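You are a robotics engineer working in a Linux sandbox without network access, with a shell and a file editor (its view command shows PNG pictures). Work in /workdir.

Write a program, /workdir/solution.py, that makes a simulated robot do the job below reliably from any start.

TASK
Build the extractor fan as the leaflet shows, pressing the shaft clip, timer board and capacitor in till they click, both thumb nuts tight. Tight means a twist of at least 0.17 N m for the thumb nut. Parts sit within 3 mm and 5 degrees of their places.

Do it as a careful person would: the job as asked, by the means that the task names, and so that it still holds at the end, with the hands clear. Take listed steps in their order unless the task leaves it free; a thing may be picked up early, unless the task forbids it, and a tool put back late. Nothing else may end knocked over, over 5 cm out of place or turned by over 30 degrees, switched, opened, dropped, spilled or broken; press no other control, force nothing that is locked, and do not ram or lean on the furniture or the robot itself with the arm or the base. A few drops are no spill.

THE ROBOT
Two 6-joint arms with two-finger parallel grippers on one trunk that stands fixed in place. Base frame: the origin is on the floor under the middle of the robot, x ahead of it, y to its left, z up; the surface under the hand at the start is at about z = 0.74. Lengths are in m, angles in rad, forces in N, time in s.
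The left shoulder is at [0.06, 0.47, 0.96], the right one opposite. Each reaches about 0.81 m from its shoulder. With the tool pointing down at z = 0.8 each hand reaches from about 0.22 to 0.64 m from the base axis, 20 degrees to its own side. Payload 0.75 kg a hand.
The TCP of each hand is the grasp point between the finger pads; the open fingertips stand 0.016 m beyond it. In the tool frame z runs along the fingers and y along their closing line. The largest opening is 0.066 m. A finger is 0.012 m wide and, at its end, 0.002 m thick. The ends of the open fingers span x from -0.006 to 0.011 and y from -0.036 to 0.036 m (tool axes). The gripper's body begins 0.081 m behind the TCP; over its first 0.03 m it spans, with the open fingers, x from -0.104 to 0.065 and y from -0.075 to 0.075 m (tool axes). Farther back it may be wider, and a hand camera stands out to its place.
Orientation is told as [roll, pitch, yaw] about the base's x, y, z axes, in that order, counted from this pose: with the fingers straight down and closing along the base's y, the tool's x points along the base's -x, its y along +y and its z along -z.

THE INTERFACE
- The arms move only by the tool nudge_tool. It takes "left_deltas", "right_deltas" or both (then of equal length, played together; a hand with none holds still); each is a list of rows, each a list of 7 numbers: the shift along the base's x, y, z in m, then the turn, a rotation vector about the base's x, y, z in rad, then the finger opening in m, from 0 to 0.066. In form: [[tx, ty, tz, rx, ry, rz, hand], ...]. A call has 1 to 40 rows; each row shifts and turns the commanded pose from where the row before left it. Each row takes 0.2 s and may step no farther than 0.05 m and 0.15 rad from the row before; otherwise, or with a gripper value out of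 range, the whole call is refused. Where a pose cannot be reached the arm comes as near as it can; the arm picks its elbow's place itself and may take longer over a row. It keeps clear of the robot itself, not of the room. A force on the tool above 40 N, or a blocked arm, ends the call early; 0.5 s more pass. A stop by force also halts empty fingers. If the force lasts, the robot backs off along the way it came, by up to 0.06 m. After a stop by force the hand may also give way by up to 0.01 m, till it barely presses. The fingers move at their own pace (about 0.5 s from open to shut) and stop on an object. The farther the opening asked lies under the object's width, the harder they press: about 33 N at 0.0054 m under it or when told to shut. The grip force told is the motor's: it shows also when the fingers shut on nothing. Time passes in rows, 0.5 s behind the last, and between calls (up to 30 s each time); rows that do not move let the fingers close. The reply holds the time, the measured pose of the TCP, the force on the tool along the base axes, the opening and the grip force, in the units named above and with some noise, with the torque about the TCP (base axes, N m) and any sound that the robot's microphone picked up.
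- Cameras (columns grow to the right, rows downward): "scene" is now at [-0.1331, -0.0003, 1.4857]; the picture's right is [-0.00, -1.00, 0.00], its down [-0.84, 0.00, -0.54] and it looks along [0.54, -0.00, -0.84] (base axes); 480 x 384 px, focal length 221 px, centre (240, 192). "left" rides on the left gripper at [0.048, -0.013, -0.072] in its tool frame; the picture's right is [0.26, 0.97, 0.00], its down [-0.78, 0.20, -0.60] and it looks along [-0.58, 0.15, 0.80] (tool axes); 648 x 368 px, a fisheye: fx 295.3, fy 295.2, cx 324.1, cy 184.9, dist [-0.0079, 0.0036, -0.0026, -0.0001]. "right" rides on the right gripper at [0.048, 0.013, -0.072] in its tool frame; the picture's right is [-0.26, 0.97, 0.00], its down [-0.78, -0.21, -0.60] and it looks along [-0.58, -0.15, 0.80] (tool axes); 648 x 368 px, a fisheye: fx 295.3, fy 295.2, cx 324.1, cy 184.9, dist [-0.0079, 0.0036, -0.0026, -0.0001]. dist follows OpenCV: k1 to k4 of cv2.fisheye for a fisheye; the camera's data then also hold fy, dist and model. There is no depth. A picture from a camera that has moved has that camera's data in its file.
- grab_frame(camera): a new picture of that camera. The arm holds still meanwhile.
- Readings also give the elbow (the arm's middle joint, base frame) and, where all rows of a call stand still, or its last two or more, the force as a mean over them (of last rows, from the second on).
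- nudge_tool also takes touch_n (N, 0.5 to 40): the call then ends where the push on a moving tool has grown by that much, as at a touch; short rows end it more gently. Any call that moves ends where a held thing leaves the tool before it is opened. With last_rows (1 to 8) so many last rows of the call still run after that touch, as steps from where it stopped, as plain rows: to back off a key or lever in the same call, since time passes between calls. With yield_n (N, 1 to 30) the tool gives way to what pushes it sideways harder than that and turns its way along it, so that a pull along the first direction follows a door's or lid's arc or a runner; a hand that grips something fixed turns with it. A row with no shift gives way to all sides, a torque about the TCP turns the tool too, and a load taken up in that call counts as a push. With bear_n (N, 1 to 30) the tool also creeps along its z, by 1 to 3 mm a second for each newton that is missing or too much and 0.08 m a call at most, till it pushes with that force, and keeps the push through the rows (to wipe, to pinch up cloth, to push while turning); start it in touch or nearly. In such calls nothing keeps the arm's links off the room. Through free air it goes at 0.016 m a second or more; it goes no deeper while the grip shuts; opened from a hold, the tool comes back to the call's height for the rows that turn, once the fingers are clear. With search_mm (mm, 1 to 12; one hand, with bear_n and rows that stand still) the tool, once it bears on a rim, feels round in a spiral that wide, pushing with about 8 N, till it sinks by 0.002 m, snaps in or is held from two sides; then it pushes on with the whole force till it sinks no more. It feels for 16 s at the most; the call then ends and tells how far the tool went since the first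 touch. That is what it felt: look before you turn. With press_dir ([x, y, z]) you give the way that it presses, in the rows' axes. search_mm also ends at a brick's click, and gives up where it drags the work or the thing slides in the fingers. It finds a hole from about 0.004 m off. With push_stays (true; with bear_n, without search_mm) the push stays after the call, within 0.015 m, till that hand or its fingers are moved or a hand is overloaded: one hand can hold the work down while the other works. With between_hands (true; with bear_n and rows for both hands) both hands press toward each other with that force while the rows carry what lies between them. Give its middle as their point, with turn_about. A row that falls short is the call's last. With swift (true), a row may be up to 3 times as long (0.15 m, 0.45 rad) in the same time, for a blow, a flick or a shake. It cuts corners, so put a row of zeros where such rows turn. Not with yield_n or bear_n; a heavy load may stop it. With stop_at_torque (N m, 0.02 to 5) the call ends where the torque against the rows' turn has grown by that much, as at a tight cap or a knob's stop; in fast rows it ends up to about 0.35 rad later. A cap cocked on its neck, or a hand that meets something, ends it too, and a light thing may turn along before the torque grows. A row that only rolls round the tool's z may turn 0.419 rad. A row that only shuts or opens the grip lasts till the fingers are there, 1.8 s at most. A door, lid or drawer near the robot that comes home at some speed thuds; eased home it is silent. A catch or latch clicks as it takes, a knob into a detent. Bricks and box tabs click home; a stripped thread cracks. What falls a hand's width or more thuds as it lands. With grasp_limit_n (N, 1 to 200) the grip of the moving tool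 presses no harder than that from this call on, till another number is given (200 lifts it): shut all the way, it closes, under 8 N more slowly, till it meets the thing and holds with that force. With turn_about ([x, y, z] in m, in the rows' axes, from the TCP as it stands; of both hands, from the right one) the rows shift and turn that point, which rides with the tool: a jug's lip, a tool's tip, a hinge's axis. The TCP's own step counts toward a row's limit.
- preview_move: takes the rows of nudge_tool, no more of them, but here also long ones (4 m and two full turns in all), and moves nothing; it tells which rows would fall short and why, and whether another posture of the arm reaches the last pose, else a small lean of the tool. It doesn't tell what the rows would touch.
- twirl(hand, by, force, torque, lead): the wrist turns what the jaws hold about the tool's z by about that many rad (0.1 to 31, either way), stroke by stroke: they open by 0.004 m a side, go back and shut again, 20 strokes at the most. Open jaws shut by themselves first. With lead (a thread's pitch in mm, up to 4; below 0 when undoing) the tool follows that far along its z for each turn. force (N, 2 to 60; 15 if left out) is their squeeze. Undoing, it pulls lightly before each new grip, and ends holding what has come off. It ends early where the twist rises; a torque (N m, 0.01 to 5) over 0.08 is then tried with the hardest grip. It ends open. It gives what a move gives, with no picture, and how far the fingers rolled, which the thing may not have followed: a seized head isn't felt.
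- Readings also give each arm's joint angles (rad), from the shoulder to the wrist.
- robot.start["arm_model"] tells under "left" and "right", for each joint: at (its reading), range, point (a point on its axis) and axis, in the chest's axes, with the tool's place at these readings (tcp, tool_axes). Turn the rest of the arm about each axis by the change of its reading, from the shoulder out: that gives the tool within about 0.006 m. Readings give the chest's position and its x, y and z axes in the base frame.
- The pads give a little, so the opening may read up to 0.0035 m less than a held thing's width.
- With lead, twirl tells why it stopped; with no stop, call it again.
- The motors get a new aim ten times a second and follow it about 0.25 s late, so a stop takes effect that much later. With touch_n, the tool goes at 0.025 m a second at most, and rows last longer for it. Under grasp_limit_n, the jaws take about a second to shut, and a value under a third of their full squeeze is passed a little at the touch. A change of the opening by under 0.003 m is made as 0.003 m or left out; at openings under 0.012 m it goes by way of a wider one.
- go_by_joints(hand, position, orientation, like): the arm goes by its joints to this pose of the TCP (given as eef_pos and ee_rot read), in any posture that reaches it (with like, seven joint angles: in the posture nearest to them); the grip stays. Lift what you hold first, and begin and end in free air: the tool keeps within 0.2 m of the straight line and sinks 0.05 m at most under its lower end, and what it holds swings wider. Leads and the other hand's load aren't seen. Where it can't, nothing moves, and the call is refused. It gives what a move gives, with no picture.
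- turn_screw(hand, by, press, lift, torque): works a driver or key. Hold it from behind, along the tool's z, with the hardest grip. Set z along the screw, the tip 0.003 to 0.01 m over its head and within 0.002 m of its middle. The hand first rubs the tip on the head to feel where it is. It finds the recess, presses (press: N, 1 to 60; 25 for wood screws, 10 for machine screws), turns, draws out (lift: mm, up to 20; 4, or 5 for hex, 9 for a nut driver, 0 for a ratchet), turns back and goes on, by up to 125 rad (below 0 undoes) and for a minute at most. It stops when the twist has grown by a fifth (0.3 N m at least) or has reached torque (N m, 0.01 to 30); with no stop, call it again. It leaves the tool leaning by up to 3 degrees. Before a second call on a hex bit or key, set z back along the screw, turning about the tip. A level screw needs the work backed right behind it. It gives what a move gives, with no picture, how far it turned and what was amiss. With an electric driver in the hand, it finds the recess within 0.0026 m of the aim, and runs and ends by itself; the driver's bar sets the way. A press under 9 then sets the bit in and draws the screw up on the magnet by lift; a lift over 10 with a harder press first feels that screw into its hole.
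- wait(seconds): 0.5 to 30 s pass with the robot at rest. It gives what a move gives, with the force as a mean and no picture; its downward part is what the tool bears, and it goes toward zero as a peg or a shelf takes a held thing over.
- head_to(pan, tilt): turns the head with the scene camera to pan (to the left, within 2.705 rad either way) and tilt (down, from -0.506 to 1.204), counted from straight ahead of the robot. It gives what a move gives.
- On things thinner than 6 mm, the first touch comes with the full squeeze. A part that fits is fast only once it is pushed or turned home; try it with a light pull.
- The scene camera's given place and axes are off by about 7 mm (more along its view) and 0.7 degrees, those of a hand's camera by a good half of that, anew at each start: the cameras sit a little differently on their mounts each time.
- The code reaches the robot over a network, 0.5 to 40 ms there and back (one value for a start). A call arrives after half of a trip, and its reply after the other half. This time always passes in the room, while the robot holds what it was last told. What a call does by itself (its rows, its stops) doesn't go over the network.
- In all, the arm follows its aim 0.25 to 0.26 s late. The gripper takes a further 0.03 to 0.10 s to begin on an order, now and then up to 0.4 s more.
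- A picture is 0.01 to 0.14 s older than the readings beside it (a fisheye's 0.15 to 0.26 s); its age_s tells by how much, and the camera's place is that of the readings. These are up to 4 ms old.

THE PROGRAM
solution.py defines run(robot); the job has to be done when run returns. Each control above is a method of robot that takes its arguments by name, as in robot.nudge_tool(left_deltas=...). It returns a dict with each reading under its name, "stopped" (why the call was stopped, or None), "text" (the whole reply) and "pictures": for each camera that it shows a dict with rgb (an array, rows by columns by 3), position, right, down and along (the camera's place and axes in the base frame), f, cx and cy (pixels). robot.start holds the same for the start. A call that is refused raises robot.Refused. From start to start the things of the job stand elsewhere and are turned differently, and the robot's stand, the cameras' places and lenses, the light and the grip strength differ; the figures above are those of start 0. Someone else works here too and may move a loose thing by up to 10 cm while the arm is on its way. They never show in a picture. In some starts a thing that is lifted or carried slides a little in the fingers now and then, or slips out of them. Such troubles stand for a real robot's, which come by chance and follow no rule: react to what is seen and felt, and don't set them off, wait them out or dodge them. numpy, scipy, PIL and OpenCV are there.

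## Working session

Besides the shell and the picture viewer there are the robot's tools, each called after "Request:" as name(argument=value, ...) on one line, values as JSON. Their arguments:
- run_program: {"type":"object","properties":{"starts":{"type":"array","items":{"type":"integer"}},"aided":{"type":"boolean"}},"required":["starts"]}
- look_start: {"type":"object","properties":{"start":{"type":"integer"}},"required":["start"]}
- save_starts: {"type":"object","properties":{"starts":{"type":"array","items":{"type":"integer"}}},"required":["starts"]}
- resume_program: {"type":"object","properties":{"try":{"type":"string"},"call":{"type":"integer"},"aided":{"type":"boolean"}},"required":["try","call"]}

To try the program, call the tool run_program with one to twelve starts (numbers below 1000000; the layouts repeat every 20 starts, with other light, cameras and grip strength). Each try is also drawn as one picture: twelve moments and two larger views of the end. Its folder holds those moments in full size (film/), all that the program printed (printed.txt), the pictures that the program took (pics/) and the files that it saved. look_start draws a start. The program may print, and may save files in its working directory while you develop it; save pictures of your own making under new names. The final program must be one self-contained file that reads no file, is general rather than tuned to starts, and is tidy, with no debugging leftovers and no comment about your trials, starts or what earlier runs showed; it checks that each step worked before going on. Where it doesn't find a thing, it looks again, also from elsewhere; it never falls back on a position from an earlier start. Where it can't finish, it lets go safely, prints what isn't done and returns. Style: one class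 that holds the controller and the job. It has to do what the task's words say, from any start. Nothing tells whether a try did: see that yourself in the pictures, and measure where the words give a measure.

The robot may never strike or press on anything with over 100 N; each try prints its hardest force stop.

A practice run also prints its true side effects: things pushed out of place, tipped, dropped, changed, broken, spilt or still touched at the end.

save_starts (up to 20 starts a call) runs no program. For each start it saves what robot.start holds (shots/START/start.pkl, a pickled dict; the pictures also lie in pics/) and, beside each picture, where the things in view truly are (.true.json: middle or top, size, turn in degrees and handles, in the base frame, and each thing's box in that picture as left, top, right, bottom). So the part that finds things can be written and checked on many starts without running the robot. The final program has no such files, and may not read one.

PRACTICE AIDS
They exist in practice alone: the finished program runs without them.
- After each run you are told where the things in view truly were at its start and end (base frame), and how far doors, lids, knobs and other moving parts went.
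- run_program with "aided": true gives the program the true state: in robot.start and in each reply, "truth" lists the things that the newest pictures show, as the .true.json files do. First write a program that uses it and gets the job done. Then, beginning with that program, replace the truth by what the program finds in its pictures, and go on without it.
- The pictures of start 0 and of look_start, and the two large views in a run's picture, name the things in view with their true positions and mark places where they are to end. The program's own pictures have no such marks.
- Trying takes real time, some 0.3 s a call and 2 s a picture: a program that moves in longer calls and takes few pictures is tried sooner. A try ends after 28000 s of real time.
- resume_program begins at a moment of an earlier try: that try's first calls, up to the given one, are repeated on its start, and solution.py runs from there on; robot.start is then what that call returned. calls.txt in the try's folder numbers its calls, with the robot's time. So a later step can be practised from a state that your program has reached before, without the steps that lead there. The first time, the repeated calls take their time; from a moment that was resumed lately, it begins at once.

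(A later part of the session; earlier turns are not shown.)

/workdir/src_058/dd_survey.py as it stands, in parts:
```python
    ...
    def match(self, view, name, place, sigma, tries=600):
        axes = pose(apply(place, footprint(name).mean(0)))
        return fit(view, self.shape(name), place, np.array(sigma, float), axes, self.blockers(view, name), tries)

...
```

```bash
cd /workdir && cat src/dd_survey.py
```

```text
    # ------------------------------------------------------------ finding things

    def vantage(self, hand, point, turn, lean, distance, floor=110):
        """The reachable tool pose that shows a point most nearly from the wished side, slope and distance."""
        choices = corners(turn * np.linspace(1, 0, 5), lean + np.arange(0, 1.05, 0.15), distance * 1.2 ** np.arange(6))
        choices = choices[np.argsort(norm((choices - (turn, lean, distance)) / (0.5, 0.25, 80), axis=1))]
        tools = np.array([tool_at(point, bearing(hand, point) + side, slope)
                          @ pose((0.33 * far - 48, 0, 72 - 0.94 * far)) for side, slope, far in choices])
        heights, skin = widened(self.heights(), 20), np.vstack([finger_skin(OPEN)[::3], HAND_SKIN])
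        for tool in tools[strain(hand, tools) < 2]:
            points = apply(tool, skin)
            if headroom(heights, points) > 25 and points[:, 2].min() > TABLE + floor:
                return tool
        return None

    def look_from(self, hand, tool):
        """A picture from this pose, or from higher up where the open fingers would come too near something."""
        room = headroom(widened(self.heights(), 8), apply(tool, finger_skin(OPEN)))
        self.park(OTHER[hand])
        self.travel(hand, within_reach(hand, raised(tool, max(16 - room, 0))))
        if not self.held[hand] and self.opening[hand] < OPEN:
            self.grip(hand, OPEN)
        return self.look(hand)

    def survey(self, hand, turn=0.0):
        """Pictures of one side of the table."""
        side = 1 if hand == "left" else -1
        return [self.look_from(hand, within_reach(hand, tool_at((x, side * y, 1040), turn, lean)))
                for x, y, lean in SURVEY]

    def study_housing(self, hand, sides):
        """Calibrates an arm by looking at the housing from several sides."""
        been = []
        for turn, lean in sides:
            tool = self.vantage(hand, self.where["housing"][:3, 3] + (0, 0, 40), turn, lean, 210)
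            if tool is None or any(np.allclose(tool, other) for other in been):
                continue
            been.append(tool)
            rough = sum(s["hand"] == hand and s["stand"] == self.housing_moves for s in self.sightings) < 3
            sigma, tries = ((12, 12, 6, 3, 3, 4), 3000) if rough else ((3, 3, 3, 1, 1, 1), 600)
            self.sight_housing(self.look_from(hand, tool), sigma, tries)
            self.note("study", hand, turn, lean, len(self.sightings))

    def detect(self, views, name, slack=1.0):
        """Searches the pictures for a part, leaving out what is known; gives its place or None."""
        kind, masks = kind_of(name), []
        colour, filled, free, height = LOOKS[kind]
        lift = SEATS[name][0][2] if name in self.fitted else 0
        unknown = {name, "holder"} | (set(STANDING) if name in STANDING else set())
        unknown |= {"housing", *self.fitted} if name in ("housing", *self.fitted) else set()
        for view in views:
            masks.append(view["shown"].copy())
            for other, place in self.where.items():
                if other not in unknown:
                    masks[-1] &= ~silhouette(view, apply(place, footprint(other)))
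        best, best_merit, least = None, 0.0, 0.4 if len(views) <= 2 * len(SURVEY) else 0.32
        for spot, contrast in likely_spots(views, masks, colour, filled, free, height + lift):
            if contrast < best_merit / 2:
                break
            patch = spot + np.vstack([circle(filled), circle(filled / 2)])
            worth = [sample(mask.astype(np.float32), project(v["lens"], apply(inv(v["camera"]), patch))).mean()
                     - norm(spot - v["camera"][:3, 3]) / 1200 for v, mask in zip(views, masks)]
            chosen = [views[i] for i in np.argsort(worth)[::-1][:2] if worth[i] > max(max(worth) - 0.25, 0)]
            if not chosen:
                continue
            sigma = np.array([6 + filled / 12] * 2 + [1, 0.5, 0.5, 0]) * slack + (0, 0, 0, 0, 0, 12)
            places = rests(name, *spot[:2], name in self.tipped)[:7 if name in MARKS else None]
            fits = [self.match(chosen[0], name, raised(place, lift), sigma) for place in places]
            fits = [max(fits, key=lambda f: f["found"] * f["match"])]
            fits += [self.match(view, name, fits[0]["place"], sigma * (0.6, 0.6, 1, 1, 1, 0.2)) for view in chosen[1:]]
            match = np.mean([f["match"] for f in fits])
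            self.note("candidate", name, spot[:2], contrast, [round(float(f["match"]), 2) for f in fits])
            if fits[0]["match"] > least and match > least - 0.05 and match * contrast > best_merit:
                best, best_merit = fits[0]["place"], match * contrast
        return best

    def beside_board(self, views, name):
        """Searches the pictures for a part in the holder's other slot; gives its place or None."""
        if "board" not in self.where:
            return None
        board = self.where["board"]
        views = sorted(views, key=lambda view: norm(view["camera"][:3, 3] - board[:3, 3]))[:6]
        places = [flat(*apply(board, (side, 0, 0))[:2], yaw_of(board) + np.pi / 2, TABLE + 10) for side in (-47, 47)]
        best = max((self.match(view, name, place, (4, 4, 1, 0.5, 0.5, 3)) for place in places for view in views),
                   key=lambda found: found["found"] * found["match"])
        return best["place"] if best["match"] > 0.5 else None

    def shape(self, name):
        return (TIPPED_SHAPES if name in self.tipped else SHAPES)[kind_of(name)]

    def match(self, view, name, place, sigma, tries=600):
        axes = pose(apply(place, footprint(name).mean(0)))
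        return fit(view, self.shape(name), place, np.array(sigma, float), axes, self.blockers(view, name), tries)

    def face(self, views, name):
        """Turns a part's place round if its marked face shows on the other side; tells how sure that is."""
        turn, points, normal, weights = MARKS[name]
        evidence = 0.0
        for view in views:
            found = self.match(view, name, self.where[name], (5, 5, 1, 0.5, 0.5, 2))
            for sign, place in ((1, found["place"]), (-1, found["place"] @ turn)):
                sight = apply(inv(place), view["camera"][:3, 3]) - points.mean(0)
                pixels = project(view["lens"], apply(inv(view["camera"]) @ place, points))
                if found["match"] > 0.45 and sight @ normal > 0.33 * norm(sight) \
                        and in_sight(view, apply(place, points), self.blockers(view, name)).all():
                    colour = np.median(sample(view["tints"], pixels), 0)
                    marked = np.clip(np.r_[colour, place[2, :3] @ normal, 1] @ weights, -1, 1)
                    self.note("face", name, sign, marked, sight @ normal / norm(sight))
                    evidence += sign * marked
        if evidence < 0:
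            self.where[name] = self.where[name] @ turn
        return abs(evidence)

    def orient(self, views, name):
        """Makes sure which way round a part lies, looking at it from the side if the pictures leave a doubt."""
        views, point = list(views), apply(self.where[name], MARKS[name][1].mean(0))
        hand = nearest_hand(point)
        normal = self.where[name][:3, :3] @ MARKS[name][2]
        turn = wrap(2 * (np.arctan2(normal[1], normal[0]) - bearing(hand, point))) / 2
        for side, lean in ((turn, 0.35), (turn - np.copysign(np.pi, turn), 0.35), (turn, 0.6), (0, 0)):
            if self.face(views, name) > 1.4:
                return
            tool = self.vantage(hand, point, side, lean, 170)
            if tool is not None:
                views.append(self.look_from(hand, tool))
        self.face(views, name)

    def inspect(self, name):
        """Finds out how a part that may have tipped over is lying, by a close look from several sides."""
        point = apply(self.where[name], (0, 0, ROLLING[kind_of(name)][1] / 2))
        hand = nearest_hand(point)
        tools = [self.vantage(hand, point, turn, 0.2, 140, 50) for turn in (1.6, -1.6, 0)]
        views = [self.look_from(hand, tool) for tool in tools if tool is not None]
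        fits = [[self.match(view, name, place, (4, 4, 1, 0.3, 0.3, 8)) for view in views]
                for place in rests(name, *point[:2], True)]
        merits = [sum(found["found"] * found["match"] for found in each) for each in fits]
        best = [found for found in fits[np.argmax(merits)] if found["match"] > 0.4]
        self.note("inspect", name, np.round(merits), *fits[np.argmax(merits)])
        if not best:
            raise self.Lost(name)
        self.where[name] = best[-1]["place"]
        if tilt_of(self.where[name]) < 0.1:
            self.tipped.remove(name)

    def find_housing(self, views):
        """Finds the housing, not taking the cover for it, and calibrates the arms on it; tells whether that worked."""
        self.where, self.sightings = {}, []
        for name in ("cover", "housing"):
            place = self.detect(views, name, 3.0)
            if place is not None:
                self.put(name, flat(*place[:2, 3], yaw_of(place)))
        if "housing" in self.where:
            for hand in HANDS:
                self.study_housing(hand, SIDES)
            for view in views:
                self.sight_housing(self.locate_view(view), (3, 3, 3, 1, 1, 1), 600)
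            self.weed_sightings()
        self.where.pop("cover", None)
        return len(self.sightings) > 5

    def find_parts(self):
        """Looks the table over till it has found every part."""
        views, calibrated = [], False
        for turn in (0.0, 0.7, -0.7):
            views += self.survey("left", turn) + self.survey("right", turn)
            calibrated = calibrated or self.find_housing(views)
            for name in PARTS if calibrated else ():
                for finder in (self.beside_board, self.detect)[name != "flap":]:
                    place = None if name in self.where else finder([self.locate_view(view) for view in views], name)
                    if place is not None:
                        self.put(name, place)
            if all(name in self.where for name in PARTS):
                break
        else:
            raise self.Failed("not found: " + ", ".join(name for name in PARTS if name not in self.where))
        self.place_holder()
        for name in MARKS:
            self.orient(views, name)
        for name in SEATS:
            point = apply(self.where[name], footprint(name).mean(0))
            hand = nearest_hand(point)
            tool = self.vantage(hand, point, 0, 0, 170) if span(hand, point) > 700 else None
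            if tool is not None:
                self.spot(self.look_from(hand, tool), name, (8, 8, 1, 0.3, 0.3, 5))

    def place_holder(self):
        """The holder lies between the flap and the board, which stand in it."""
        flap, board = self.where["flap"][:2, 3], self.where["board"][:2, 3]
        yaw = np.arctan2(*(board - flap)[::-1]) - np.pi / 2
        self.where["holder"] = flat(*(flap + board) / 2, yaw)
        if abs(wrap(yaw_of(self.where["flap"]) - yaw)) > np.pi / 2:
            self.where["flap"] = self.where["flap"] @ pose(turn=(0, 0, np.pi))

    def shift_holder(self, name, last):
        """Takes it that the holder, with what else stands in it, went along with a part that was moved."""
        turn = wrap(2 * (yaw_of(self.where[name]) - yaw_of(last))) / 2
        change = flat(*self.where[name][:2, 3], turn) @ inv(flat(*last[:2, 3]))
        for other in {"holder", *STANDING} - {name, *self.fitted}:
            self.where[other] = change @ self.where[other]

    def search(self, point):
        """Takes more and more pictures: first round about a point, then all over the table."""
        hand, views = nearest_hand(point), []
        for turn in (0, 0.9, -0.9):
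            tool = self.vantage(hand, point, turn, 0, 300)
            if tool is not None:
                views.append(self.look_from(hand, tool))
                yield views
        for each in (hand, OTHER[hand]):
            views += self.survey(each)
            yield views

    def find_again(self, name):
        """Looks for a thing that is not where it was; the closed fan is known by its cover."""
        sought = "cover" if name == "housing" and "cover" in self.fitted else name
        last = self.where[sought]
        for views in self.search(np.r_[apply(last, footprint(sought).mean(0))[:2], TABLE]):
            place = self.detect(views, sought, 2.0 if name == "housing" else 1.0)
            if place is None:
                continue
            self.note("found again", name, place[:3, 3] - last[:3, 3])
            if sought != name:
                cover = max(equivalents(sought, place), key=lambda p: p[:3, 0] @ last[:3, 0])
                place = cover @ inv(last) @ self.where[name]
            self.put(name, flat(*place[:2, 3], yaw_of(place)) if name == "housing" else place)
            if name in MARKS:
                self.orient(views, name)
            if name in STANDING and norm((last - self.where["holder"])[:2, 3]) < 40:
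                self.shift_holder(name, last)
            return
        raise self.Failed(f"the {name} can't be found")
```

```bash
cd /workdir && python3 dv.py 058_start1020 "(105,109)" 1.0 2; cat src/f_job.py
```

```text
    # ------------------------------------------------------------ the job

    def place_housing(self):
        """Brings the housing to where the hands get at all its seats."""
        for _ in range(3):
            stand, in_way = self.choose_stand()
            if stand is self.where["housing"]:
                return
            for name in in_way:
                self.put_aside(name, stand, SHAPES["housing"]["solids"])
            self.set_down(self.bring("housing", stand, False), stand)
            self.housing_moves += 1
            for hand in HANDS:
                self.study_housing(hand, SIDES[:5])
            if not any(s["stand"] == self.housing_moves for s in self.sightings):
                raise self.Lost("housing")
            self.weed_sightings()
            if np.isfinite(self.judge_stand(self.where["housing"])[0]):
                return
        raise self.Failed("the housing could not be brought within reach")

    def preview_seat(self, hand, grip):
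        """Measures the housing from where the hand will be with the cover, which then hides it."""
        tool = self.options(hand, "cover", self.seat("cover"), self.maps("cover"), [grip], 8.0)[1][0]
        if not self.spot_housing(self.look_from(hand, within_reach(hand, raised(tool, 45))), (4, 4, 1, 0.3, 0.3, 2)):
            raise self.Lost("housing")

    def insert(self, hand, name):
        """Lowers the held part into its seat, feeling round if it lands on the edge; gives the tool's pose there."""
        point, entry, inside, _ = SEATS[name]
        turn = inv(self.seat(name)) @ self.posed(hand, self.seat(name))

        def target(height, shift=np.zeros(3)):
            return pose(shift + (0, 0, height)) @ self.seat(name) @ turn @ inv(self.held[hand][1])

        def align(sigma, shift):
            view = self.look(hand)
            self.check_hold(hand, view)
            if name != "cover" and not self.spot_housing(view, sigma):
                raise self.Lost("housing")
            self.settle(hand, target(entry + 12, shift), 1.0, 2)
            for slack in (0.4, 1.0, 1.8):
                if self.settle(hand, target(entry + 4, shift), slack, 5, self.held[hand][1][:3, 3]):
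                    break

        self.park(OTHER[hand])
        self.travel(hand, within_reach(hand, target(max(entry + 24, 76 - point[2]))))
        align((4, 4, 1, 0.3, 0.3, 2), PECKS[0])
        self.clicked = False
        for shift in PECKS:
            align((1, 1, 0.5, 0.2, 0.2, 0.5), shift)
            if norm((self.tool(hand) - target(0, shift))[:2, 3]) > 3:
                raise self.Failed(f"the hand does not get over the seat of the {name}")
            gap = self.lower(hand, target(-2, shift)) - 2
            if gap > inside - 0.5:
                gap = self.bear(hand, target(0, shift), 10)
            self.note("inserted", name, shift, gap)
            if gap < inside or self.clicked:
                return target(0, shift)
            self.move(hand, target(entry + 8, shift), 2)
        raise self.Failed(f"the {name} does not go into its seat")

    def hover(self, name, ways):
        """Brings a hand over the best of these ways to touch a fitted part; gives that hand and the tool's pose."""
        costs = self.rate_touches(self.where["housing"], margins(self.heights(name) - LEEWAY), ways)
        if not np.isfinite(np.min(costs)):
            raise self.Failed(f"no hand gets at the {name} to press it in")
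        side, way = divmod(np.argmin(costs), len(ways))
        hand, (tool, opening, _) = HANDS[side], ways[way]
        above = within_reach(hand, raised(self.where["housing"] @ tool, max(30, 105 - tool[2, 3])))
        if not self.spot_housing(self.look_from(hand, above), (4, 4, 1, 0.3, 0.3, 3)):
            raise self.Lost("housing")
        self.grip(hand, opening, 200)
        return hand, self.where["housing"] @ tool

    def look_back(self, hand):
        """Lifts the empty hand clear of the fan, opens it and takes a picture."""
        tool = self.tool(hand)
        if tool[2, 3] < TABLE + 105:
            self.move(hand, within_reach(hand, raised(tool, TABLE + 110 - tool[2, 3])), 10)
        self.grip(hand, OPEN)
        return self.look(hand)

    def level_mount(self, hand):
        """Presses the mount down by its wall, where it stands highest, till it is level; gives the last hand used."""
        for _ in range(5):
            view = self.look_back(hand)
            self.spot_housing(view, (3, 3, 1, 0.3, 0.3, 2))
            found = self.match(view, "mount", self.seat("mount"), (1, 1, 1.5, 5, 5, 1))
            error = inv(self.seat("mount")) @ found["place"]
            self.note("level", "mount", found)
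            if found["match"] < 0.35 or (tilt_of(error) < 0.026 and error[2, 3] < 1):
                break
            hand, tool = self.hover("mount", levellers(np.arctan2(-error[1, 2], -error[0, 2])))
            self.move(hand, raised(tool, 30), 12)
            if self.settle(hand, raised(tool, 16), 0.6, 4) or self.settle(hand, raised(tool, 16), 2.0, 4):
                self.move(hand, raised(tool, 3.5), 4)
                self.settle(hand, raised(tool, 3.5), 0.8, 2)
                self.grip(hand, 0, HANDLING["mount"][2])
                self.bear(hand, tool, SEATS["mount"][3])
                self.note("tamped", "mount", self.gap(hand, tool), self.width(hand))
            self.let_go(hand)
        return hand

    def tamp(self, name):
        """Presses on a part with the fingertips till it clicks."""
        hand, tool = self.hover(name, tampers(name))
        self.settle(hand, raised(tool, 9), 0.5)
        self.lower(hand, raised(tool, -2), 4, 3)
        self.bear(hand, tool, 31)
        self.note("tamped", name, self.gap(hand, tool), self.clicked)
        self.let_go(hand)

    def is_seated(self, hand, name):
        """Looks at a part that has been let go, from elsewhere too if need be; tells whether it is in its seat."""
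        place, height = self.where[name], SEATS[name][1] if name in CLICKING else 4
        doubt, in_place = 1 + abs(place[2, 3] - self.seat(name)[2, 3]) / 2, False
        for turn in (None, 0.0, 1.2, -1.2):
            tool = None if turn is None else self.vantage(hand, place[:3, 3], turn, 0, 170)
            view = self.look_back(hand) if tool is None else self.look_from(hand, tool)
            in_place |= name == "cover" or self.spot_housing(view, (3, 3, 1, 0.3, 0.3, 2))
            self.where[name] = min(self.where[name], place, key=lambda p: norm((p - self.seat(name))[:3, 3]))
            if self.spot(view, name, (1.5, 1.5, doubt, 1.5, 1.5, 1.5), 0.3):
                error = inv(self.seat(name)) @ self.where[name]
                self.note("seated", name, error[:3, 3], np.degrees(tilt_of(error)))
                if norm(error[:2, 3]) < 4 and -4 < error[2, 3] < height and tilt_of(error) < 0.12:
                    return True
        if not in_place:
            raise self.Lost("housing")
        return False

    def put_in(self, name):
        """Fetches a part, puts it into its seat and presses on it; gives the hand that did it."""
        hand = next((h for h in HANDS if self.held[h]), None) or self.bring(name, self.seat(name), True)
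        tool = self.insert(hand, name)
        if self.bear(hand, tool, SEATS[name][3]) > 2.5 and name not in ("mount", *NUTS):
            self.bear(hand, tool, 26)
        self.note("pressed", name, self.gap(hand, tool), self.clicked)
        self.release(hand)
        self.fitted.append(name)
        return self.level_mount(hand) if name == "mount" else hand

    def install(self, name):
        """Fits a part, and fits it anew if it does not sit right or does not click when it should."""
        for _ in range(3):
            hand = nearest_hand(self.where[name][:3, 3]) if name in self.fitted else self.put_in(name)
            done = self.is_seated(hand, name)
            if name in CLICKING:
                for _ in range(2):
                    if done and not self.clicked:
                        self.tamp(name)
                done = self.clicked
            if done:
                return
            self.note("NOT SEATED", name)
            if not self.turned.get(name):
                self.fitted.remove(name)
            if name in MARKS:
                self.orient([], name)
            if name == "cover":
                self.put_aside(name, self.where["housing"], SHAPES["housing"]["solids"])
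        raise self.Failed(f"the {name} does not click" if name in CLICKING else f"the {name} is not in its seat")

    def brace(self, name):
        """Holds the fan by the other stud, softly if a nut is on that; gives the hand that is to turn this nut."""
        costs = self.brace_costs(name, self.where["housing"], self.maps(*NUTS))
        tools = self.where["housing"] @ braces(name)
        if not np.isfinite(costs.min()):
            raise self.Failed(f"the hands don't get at {name} together")
        side, way = divmod(costs.argmin(), len(tools))
        hand = HANDS[1 - side]
        view = self.look_from(hand, within_reach(hand, raised(tools[way], 30)))
        if not self.spot_housing(view, (4, 4, 3, 0.3, 0.3, 2)):
            raise self.Lost("housing")
        tool = self.where["housing"] @ braces(name)[way]
        self.opening[hand] = 38.0
        self.settle(hand, raised(tool, 15), 0.8, 4)
        self.settle(hand, tool, 0.8, 4)
        self.grip(hand, 0, 4 if set(NUTS) <= set(self.fitted) else 200)
        self.bear(hand, tool, 6)
        self.note("brace", hand, costs.min(), lean_of(tool), self.width(hand), self.tool(hand)[:3, 3] - tool[:3, 3])
        self.press(hand, self.tool(hand), 9)
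        return OTHER[hand]

    def roll(self, hand, point, start, end, learn=False):
        """Rolls the upright tool about a point from one spin to another; tells whether nothing stopped it."""
        spins = np.linspace(start, end, 2 + int(abs(end - start) / 0.14))[1:]
        return self.drive(hand, self.course(hand, [upright(hand, point, spin) for spin in spins]), learn=learn)

    def sight_nut(self, hand, name):
        """Looks at the cover from above a nut; gives the point at which the tool takes the nut."""
        point = apply(self.where["housing"], SEATS[name][0])
        inward = self.where["housing"][:2, 3] - point[:2]
        spin = np.clip(wrap(np.arctan2(inward[1], inward[0]) - bearing(hand, point)), -STROKE, STROKE)
        self.opening[hand] = OPEN
        self.travel(hand, upright(hand, point + 55 * UP, spin))
        if not self.spot_housing(self.look(hand), (4, 4, 3, 0.3, 0.3, 1.5)):
            raise self.Lost("housing")
        self.opening[hand] = ROUND_NUT
        self.roll(hand, point + 45 * UP, spin, STROKE + 0.5, True)
        return apply(self.where["housing"], SEATS[name][0]) + 17 * UP

    def stroke(self, hand, name, point, idle):
        """Turns a nut till the wrist is at its end or the nut stops; gives the twists felt and whether it stopped."""
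        spin, twists = STROKE, [0.0]
        while spin > 0.01 - STROKE:
            step = min(1.1 if self.turned[name] < RUN_DOWN else 0.15, spin + STROKE)
            if not self.roll(hand, point, spin, spin - step) or self.width(hand) < 20.3:
                return twists, True
            spin, self.turned[name] = spin - step, self.turned[name] + step
            twists.append(self.reading[hand + "_torque"][2] - idle)
            firm, drift = max(twists) > SNUG, norm((self.tool(hand)[:3, 3] - point)[:2])
            self.note("turn", name, self.turned[name], spin, twists[-1], self.width(hand), self.tool(hand)[:3, 3] - point, self.reading[OTHER[hand] + "_mean force"], self.reading[hand + "_mean force"])
            slipped = firm and (twists[-1] < max(twists) - 0.13 or drift > 3.5)
            if slipped or drift > 5 or np.mean(twists[-2:]) > UTMOST:
                return twists, firm
        return twists, False

    def screw(self, hand, name):
        """Turns a nut till it has stopped twice; takes it higher up if the fingers rub on the cover."""
        point = middle = self.sight_nut(hand, name)
        self.roll(hand, point + 18 * UP, STROKE + 0.5, STROKE)
        idle = np.mean([self.call("wait", seconds=0.5)[hand + "_torque"][2] for _ in range(8)])
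        felt, rubs, enough = [], 0, len(self.stops[name]) + 2
        while self.turned[name] < 70 and rubs < 4:
            self.settle(hand, upright(hand, middle, STROKE), 0.6, 4)
            if self.grip(hand, 0, 200) < 19:
                self.note("slipped", self.width(hand))
                return
            twists, stopped = self.stroke(hand, name, point, idle)
            felt += twists
            if not stopped:
                middle = np.r_[(apply(self.tool(hand), (0, 0, 8)) + middle)[:2] / 2, point[2]]
            elif self.turned[name] < RUN_DOWN:
                point, middle, rubs = point + 1.5 * UP, middle + 1.5 * UP, rubs + 1
            else:
                self.stops[name].append((max(felt[-12:]), sum(twist > LOADED for twist in felt[-12:]) >= 8))
                self.note("firm", name, np.array(felt[-12:]), self.stops[name][-1][1])
                felt = []
            if len(self.stops[name]) == enough or self.is_tight(name):
                return
            self.grip(hand, ROUND_NUT)
            self.move(hand, raised(self.tool(hand), 9), 3)
            self.roll(hand, middle + 9 * UP, wrap(heading_of(self.tool(hand)) - bearing(hand, point)), STROKE, True)

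    def is_tight(self, name):
        """Whether a nut took the twist after a good turn under load and stopped once more, or took it four times."""
        stops = self.stops[name]
        held = sum(twist >= TIGHT for twist, _ in stops)
        return held >= (1 if any(drawn for _, drawn in stops[:-1]) else 4)

    def turn_nut(self, name):
        """Screws a nut on while the other hand holds the fan."""
        hand = self.brace(name)
        try:
            self.screw(hand, name)
        finally:
            for each in (hand, OTHER[hand]):
                self.let_go(each, 14)
            self.where[name] = self.seat(name)
        self.note("tightened", name, np.array(self.stops[name]).ravel(), self.is_tight(name))

    def fit_nut(self, name):
        """Puts a thumb nut on its stud and runs it down; whatever twist the other took before no longer counts."""
        self.stops = {each: [] for each in NUTS}
        for _ in range(4):
            self.install(name)
            self.turn_nut(name)
            if self.stops[name]:
                return
        raise self.Failed(f"{name} does not run down its stud")

    def tighten_nuts(self):
        """Goes round the nuts till both are tight."""
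        for name in NUTS * 3:
            if not self.is_tight(name):
                self.turn_nut(name)
        for name in NUTS:
            if not self.is_tight(name):
                raise self.Failed(f"{name} did not take a twist of {TIGHT} N m")

    def pursue(self, step, *arguments):
        """Does a step; looks for whatever goes astray in it and goes on."""
        for _ in range(14):
            try:
                return step(*arguments)
            except self.Lost as lost:
                self.note("LOST", lost.args[0])
                self.find_again(lost.args[0])
        raise self.Failed("things keep going astray")

    def persist(self, *step):
        """Does a step, and begins it anew with free hands if it fails."""
        for _ in range(2):
            try:
                return self.pursue(*step)
            except self.Failed:
                self.note("ANEW", __import__("traceback").format_exc()[-200:])
                self.withdraw()
        return self.pursue(*step)

    def withdraw(self):
        """Puts down what is still held and takes both hands away."""
        for hand in sorted(HANDS, key=lambda each: bool(self.held[each])):
            try:
                if self.held[hand]:
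                    self.put_back(hand)
                elif not self.opening[hand]:
                    self.let_go(hand)
                self.park(hand)
            except Exception as reason:
                print(f"The {hand} hand could not withdraw: {reason}")

    def build(self):
        """Does the leaflet's steps in their order; after one that fails it only lets go and tells what is left."""
        steps = [("finding the parts", self.find_parts), ("placing the housing", self.place_housing),
                 *[(f"fitting the {name}", self.fit_nut if name in NUTS else self.install, name) for name in SEATS],
                 ("getting both nuts tight", self.tighten_nuts)]
        for number, (_, *step) in enumerate(steps):
            try:
                self.persist(*step)
            except Exception as reason:
                self.note("STOP", __import__("traceback").format_exc())
                print(f"Stopped: {reason}. Not done: {', '.join(label for label, *_ in steps[number:])}.")
                break
        else:
            print("The fan is built.")
        self.withdraw()
```

View /workdir/pics/m.png

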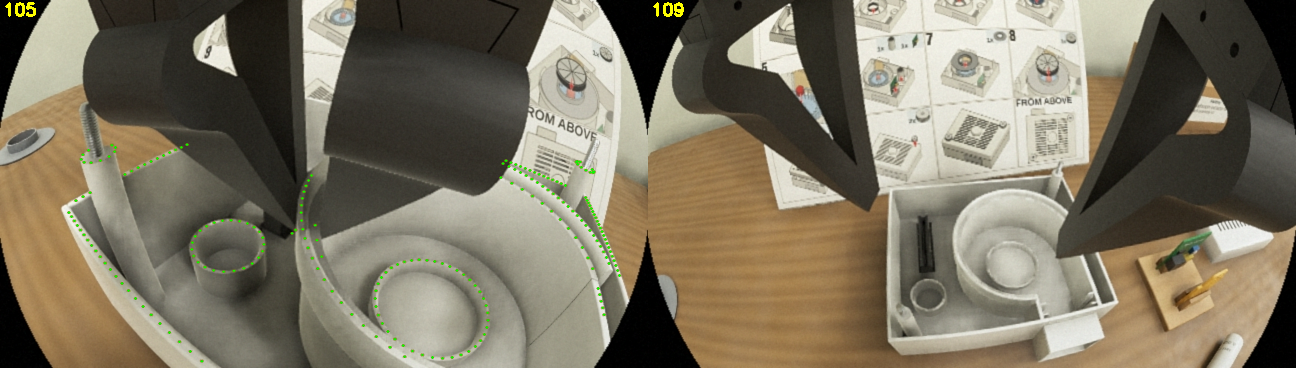

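```bash
cd /workdir && cat > t101.py <<'E'
import re,glob,numpy as np,collections
pat=re.compile(r"\[(\d+) \d+s\] candidate (.+?) \[\s*(-?[\d.]+)\s+(-?[\d.]+)\s*\] ([\d.]+) \[(.*)\]")
n=0
low=collections.defaultdict(list)
for f in sorted(glob.glob('runs/0[45]*/out.txt')):
    groups=[];last=None
    for l in open(f):
        m=pat.match(l)
        if not m: continue
        key=(m[1],m[2]); c=float(m[5]); ms=[float(x) for x in m[6].split(',')]
        if key!=last or c>groups[-1][1][-1][2]+1e-9: groups.append((key,[]))
        last=key; groups[-1][1].append((float(m[3]),float(m[4]),c,ms))
    for key,g in groups:
        ok=[x for x in g if x[3][0]>0.4 and np.mean(x[3])>0.35]
        if not ok: continue
        n+=1
        w=[max(ok,key=lambda x:np.mean(x[3])**k*x[2]) for k in (1,2,3)]
        low[key[1].split()[0]].append((round(np.mean(w[0][3]),2),f[5:18],key[0]))
        d=[np.hypot(w[0][0]-x[0],w[0][1]-x[1]) for x in w]
        if max(d)>0: print(f[5:19],key,*[(x[0],x[1],x[2],x[3]) for x in w])
print(n)
for k,v in low.items(): print(k,len(v),[(float(a),b,c) for a,b,c in sorted(v)[:6]])
E
python3 t101.py | cut -c1-260; sed -n '/^def likely_spots/,/^def /p' src/c_fit.py src/cc_parts.py | head -50
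```

```text
040_start120/o ('26', 'housing') (610.0, -230.0, 0.74, [0.49, 0.35]) (610.0, -230.0, 0.74, [0.49, 0.35]) (640.0, 106.0, 0.52, [0.54, 0.43])
040_start120/o ('58', 'capacitor') (613.0, -311.0, 0.51, [0.64, 0.69]) (676.0, -320.0, 0.47, [0.71]) (676.0, -320.0, 0.47, [0.71])
040_start120/o ('58', 'nut 2') (454.0, 122.0, 0.34, [0.49, 0.69]) (520.0, 342.0, 0.18, [0.93]) (520.0, 342.0, 0.18, [0.93])
040_start123/o ('60', 'nut 1') (550.0, 328.0, 0.81, [0.87, 0.86]) (550.0, 328.0, 0.81, [0.87, 0.86]) (492.0, 174.0, 0.78, [0.86, 0.9])
040_start126/o ('60', 'nut 1') (452.0, 426.0, 0.82, [0.9, 0.88]) (504.0, -132.0, 0.79, [0.89, 0.95]) (504.0, -132.0, 0.79, [0.89, 0.95])
040_start131/o ('60', 'nut 1') (538.0, 500.0, 0.83, [0.91, 0.86]) (514.0, 374.0, 0.8, [0.89, 0.93]) (514.0, 374.0, 0.8, [0.89, 0.93])
040_start135/o ('60', 'capacitor') (598.0, -2.0, 0.75, [0.94, 0.77]) (577.0, -2.0, 0.64, [0.94, 0.97]) (577.0, -2.0, 0.64, [0.94, 0.97])
045_start127/o ('26', 'cover') (688.0, -92.0, 0.76, [0.78, 0.59]) (688.0, -92.0, 0.76, [0.78, 0.59]) (718.0, -158.0, 0.39, [0.86])
045_start137/o ('60', 'board') (488.0, -186.0, 0.27, [0.65, 0.68]) (488.0, -206.0, 0.21, [0.65, 0.87]) (488.0, -206.0, 0.21, [0.65, 0.87])
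048_start1010/ ('60', 'nut 1') (452.0, 278.0, 0.78, [0.81, 0.89]) (222.0, 326.0, 0.71, [0.92, 0.88]) (222.0, 326.0, 0.71, [0.92, 0.88])
053_start1010/ ('60', 'nut 1') (452.0, 278.0, 0.77, [0.81, 0.87]) (222.0, 326.0, 0.71, [0.92, 0.89]) (222.0, 326.0, 0.71, [0.92, 0.89])
053_start120/o ('60', 'nut 1') (458.0, 128.0, 0.64, [0.68, 0.64]) (514.0, 344.0, 0.52, [0.63, 0.96]) (514.0, 344.0, 0.52, [0.63, 0.96])
053_start136/o ('60', 'nut 1') (560.0, 156.0, 0.82, [0.87, 0.96]) (514.0, 250.0, 0.81, [0.9, 0.95]) (514.0, 250.0, 0.81, [0.9, 0.95])
054_start1010/ ('60', 'nut 1') (454.0, 278.0, 0.79, [0.79, 0.87]) (222.0, 326.0, 0.71, [0.94, 0.89]) (222.0, 326.0, 0.71, [0.94, 0.89])
055_start120/o ('60', 'nut 1') (460.0, 128.0, 0.66, [0.72, 0.67]) (514.0, 344.0, 0.54, [0.7, 0.95]) (514.0, 344.0, 0.54, [0.7, 0.95])
055_start136/o ('60', 'nut 1') (560.0, 156.0, 0.82, [0.86, 0.96]) (514.0, 250.0, 0.81, [0.88, 0.96]) (514.0, 250.0, 0.81, [0.88, 0.96])
056_start1018/ ('60', 'capacitor') (610.0, -35.0, 0.77, [0.96, 0.8]) (610.0, -35.0, 0.77, [0.96, 0.8]) (589.0, -41.0, 0.64, [0.96])
056_start1018/ ('60', 'nut 1') (702.0, 170.0, 0.79, [0.77, 0.92]) (360.0, 106.0, 0.76, [0.8, 0.93]) (360.0, 106.0, 0.76, [0.8, 0.93])
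056_start1028/ ('26', 'housing') (394.0, 286.0, 0.52, [0.82, 0.81]) (784.0, 4.0, 0.49, [0.84]) (784.0, 4.0, 0.49, [0.84])
058_start1017/ ('60', 'board') (488.0, -188.0, 0.25, [0.75, 0.69]) (488.0, -188.0, 0.25, [0.75, 0.69]) (490.0, -208.0, 0.19, [0.75, 0.86])
058_start1020/ ('109', 'housing') (784.0, 364.0, 0.24, [0.49]) (628.0, 136.0, 0.13, [0.82]) (628.0, 136.0, 0.13, [0.82])
058_start1021/ ('60', 'capacitor') (439.0, -23.0, 0.8, [0.8, 0.75]) (439.0, -23.0, 0.8, [0.8, 0.75]) (448.0, -41.0, 0.58, [0.81, 0.95])
058_start1021/ ('60', 'nut 1') (618.0, -64.0, 0.81, [0.93, 0.95]) (580.0, -6.0, 0.79, [0.94, 0.97]) (580.0, -6.0, 0.79, [0.94, 0.97])
058_start1023/ ('60', 'nut 1') (550.0, 330.0, 0.79, [0.91, 0.94]) (550.0, 330.0, 0.79, [0.91, 0.94]) (494.0, 174.0, 0.78, [0.91, 0.95])
058_start1035/ ('60', 'board') (440.0, -10.0, 0.23, [0.42, 0.62]) (444.0, -30.0, 0.18, [0.6, 0.58]) (444.0, -30.0, 0.18, [0.6, 0.58])
058_start1038/ ('60', 'capacitor') (610.0, -35.0, 0.8, [0.94, 0.78]) (610.0, -35.0, 0.8, [0.94, 0.78]) (589.0, -38.0, 0.65, [0.95])
1176
housing 94 [(0.42, '040_start120/', '26'), (0.44, '056_start1017', '680'), (0.44, '056_start1017', '713'), (0.49, '058_start1020', '109'), (0.7, '045_start120/', '26'), (0.7, '053_start120/', '26')]
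flap 1 [(0.67, '040_start120/', '58')]
ring 89 [(0.79, '045_start127/', '509'), (0.8, '040_start120/', '58'), (0.85, '056_start1016', '60'), (0.85, '058_start1016', '60'), (0.88, '040_start122/', '60'), (0.88, '045_start134/', '60')]
impeller 88 [(0.6, '040_start122/', '60'), (0.6, '045_start134/', '60'), (0.62, '056_start1018', '60'), (0.63, '056_start1016', '60'), (0.64, '058_start1016', '60'), (0.68, '040_start121/', '60')]
capacitor 92 [(0.66, '040_start120/', '58'), (0.69, '056_start1025', '60'), (0.7, '048_start1005', '60'), (0.72, '040_start125/', '60'), (0.72, '053_start120/', '60'), (0.73, '040_start131/', '501')]
mount 92 [(0.56, '045_start134/', '60'), (0.56, '058_start1035', '60'), (0.57, '056_start1025', '60'), (0.6, '040_start122/', '60'), (0.62, '056_start1012', '60'), (0.64, '048_start1003', '60')]
clip 91 [(0.6, '040_start121/', '60'), (0.62, '040_start126/', '60'), (0.63, '040_start128/', '60'), (0.64, '040_start124/', '60'), (0.67, '040_start130/', '60'), (0.68, '040_start120/', '58')]
nut 193 [(0.42, '040_start123/', '935'), (0.52, '045_start126/', '940'), (0.59, '040_start120/', '58'), (0.59, '043_start124/', '328'), (0.62, '055_start1006', '60'), (0.63, '054_start120/', '60')]
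motor 92 [(0.57, '055_start1006', '109'), (0.6, '056_start1018', '60'), (0.6, '056_start1025', '306'), (0.61, '056_start1012', '60'), (0.62, '045_start134/', '60'), (0.62, '048_start1010', '60')]
board 86 [(0.42, '040_start120/', '84'), (0.52, '058_start1035', '60'), (0.54, '045_start133/', '60'), (0.57, '056_start1013', '60'), (0.59, '048_start1003', '60'), (0.61, '040_start123/', '60')]
cover 172 [(0.52, '045_start136/', '645'), (0.58, '045_start136/', '651'), (0.62, '056_start1019', '26'), (0.68, '045_start127/', '26'), (0.73, '048_start1000', '605'), (0.74, '045_start139/', '26')]
filter 86 [(0.48, '056_start1034', '60'), (0.54, '040_start135/', '60'), (0.54, '048_start1000', '60'), (0.55, '053_start120/', '60'), (0.56, '049_start1006', '60'), (0.56, '055_start1006', '60')]
def likely_spots(views, masks, colour, filled, free, height, count=30):
    """The spots on the table where the pictures most look like a patch of this colour and size."""
    step = 6 if filled > 60 else 3 if filled > 12 else 2
    grid = np.mgrid[100:900:step, -620:860:step, 1:2].transpose(1, 2, 3, 0)[:, :, 0] * (1, 1, TABLE + height)
    radius = norm(np.mgrid[-free - 12:free + 13:step, -free - 12:free + 13:step], axis=0)
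    kernels = [(radius <= filled).astype(np.float32), ((radius >= free) & (radius <= free + 12)).astype(np.float32)]
    sums = np.zeros(grid.shape[:2] + (3,), np.float32)
    for view, mask in zip(views, masks):
        x, y, z = view["camera"][:3, 3]
        near = np.hypot(grid[:, :1, 0] - x, grid[:1, :, 1] - y) < 1.4 * (z - TABLE)
        layers = np.dstack([likeness(view["tints"], colour) * mask, likeness(view["tints"], WOOD) * mask, mask])
        sums[near] += sample(layers, project(view["lens"], apply(inv(view["camera"]), grid[near])))
    inside, around = (cv2.filter2D(sums, -1, k / k.sum()) for k in kernels)
    inside, around = (share[..., :2] / (share[..., 2:] + 0.2) for share in (inside, around))
    merit = (inside - around)[..., 0] * np.minimum(1.5 * around[..., 1], 1) ** 2
    merit[(grid[..., 0] <= 190) | (grid[..., 0] >= 790)] = 0
    spots = []
    while len(spots) < count and merit.max() > 0.06:
        spot = grid.reshape(-1, 3)[merit.argmax()]
        spots.append((spot, merit.max()))
        merit[norm(grid - spot, axis=2) < max(filled, 20)] = 0
    return spots



# ---------------------------------------------------------------- how the parts are held and where they go
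# Per part: the width between the fingers, the height of the fingertips on it, the squeeze (N), and in how many
# turns about its axis it is the same.
HANDLING = {"housing": (4, 40, 200, 1), "mount": (4, 10, 15, 24), "flap": (3, 51, 200, 1), "motor": (6, 25, 200, 24),
            "impeller": (16, 5, 200, 24), "clip": (15, 2.5, 200, 24), "capacitor": (25, 36, 200, 24),
            "board": (1.6, 43, 200, 1), "ring": (52, 4.5, 20, 24), "filter": (58, 4, 20, 24),
            "cover": (34.5, 28.5, 200, 2), "nut": (24, 3, 200, 24)}
# Per part, in the leaflet's order: where it sits in the housing, how far above that it may first meet its seat, below
# which height it has surely entered, and how hard it is pressed in (N).
SEATS = {"mount": ((*AXIS, 4), 8, 4.5, 10), "flap": ((-48.9, 64.1, 4), 51, 42, 8),
         "motor": ((*AXIS, 4), 18, 14, 18), "impeller": ((*AXIS, 26), 24, 20, 12),
         "clip": ((*AXIS, 41), 9, 5.5, 20), "board": ((60, -34, 6), 17, 10.5, 20),
         "capacitor": ((*SOCKET, 4), 17, 13.5, 20), "ring": ((*AXIS, 50.3), 6, 2.5, 5),
         "filter": ((*AXIS, 53), 12, 8, 5), "cover": ((0, 0, 46), 15, 11, 6),
         "nut 1": ((*STUDS[0], 77.3), 7, 3.5, 3), "nut 2": ((*STUDS[1], 77.3), 7, 3.5, 3)}
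# For parts that can lie on their side or stand on their head: the radius and the height of what they roll on.
ROLLING = {"capacitor": (12.5, 54), "clip": (7.4, 11.7), "nut": (12, 14), "mount": (23, 17.3), "motor": (18, 20.4)}
CLICKING = ("clip", "board", "capacitor")
STANDING = ("flap", "board")
NUTS = ("nut 1", "nut 2")
# Per part, in the order in which they are looked for: its colour against the table's (warmth, greenness,
# brightness), a radius that it fills, one that it leaves free, and the height at which that holds.
LOOKS = {"housing": ((-0.53, -0.04, 0.4), 70, 125, 30), "cover": ((-0.53, -0.04, 0.6), 72, 122, 22),
         "board": ((-0.5, 0.23, 0), 10, 32, 50), "flap": ((0.35, 0.16, 0.15), 10, 32, 45),
         "ring": ((-0.6, -0.05, 0.3), 50, 57, 3), "impeller": ((-1.2, -0.03, 0.1), 34, 44, 12),
```

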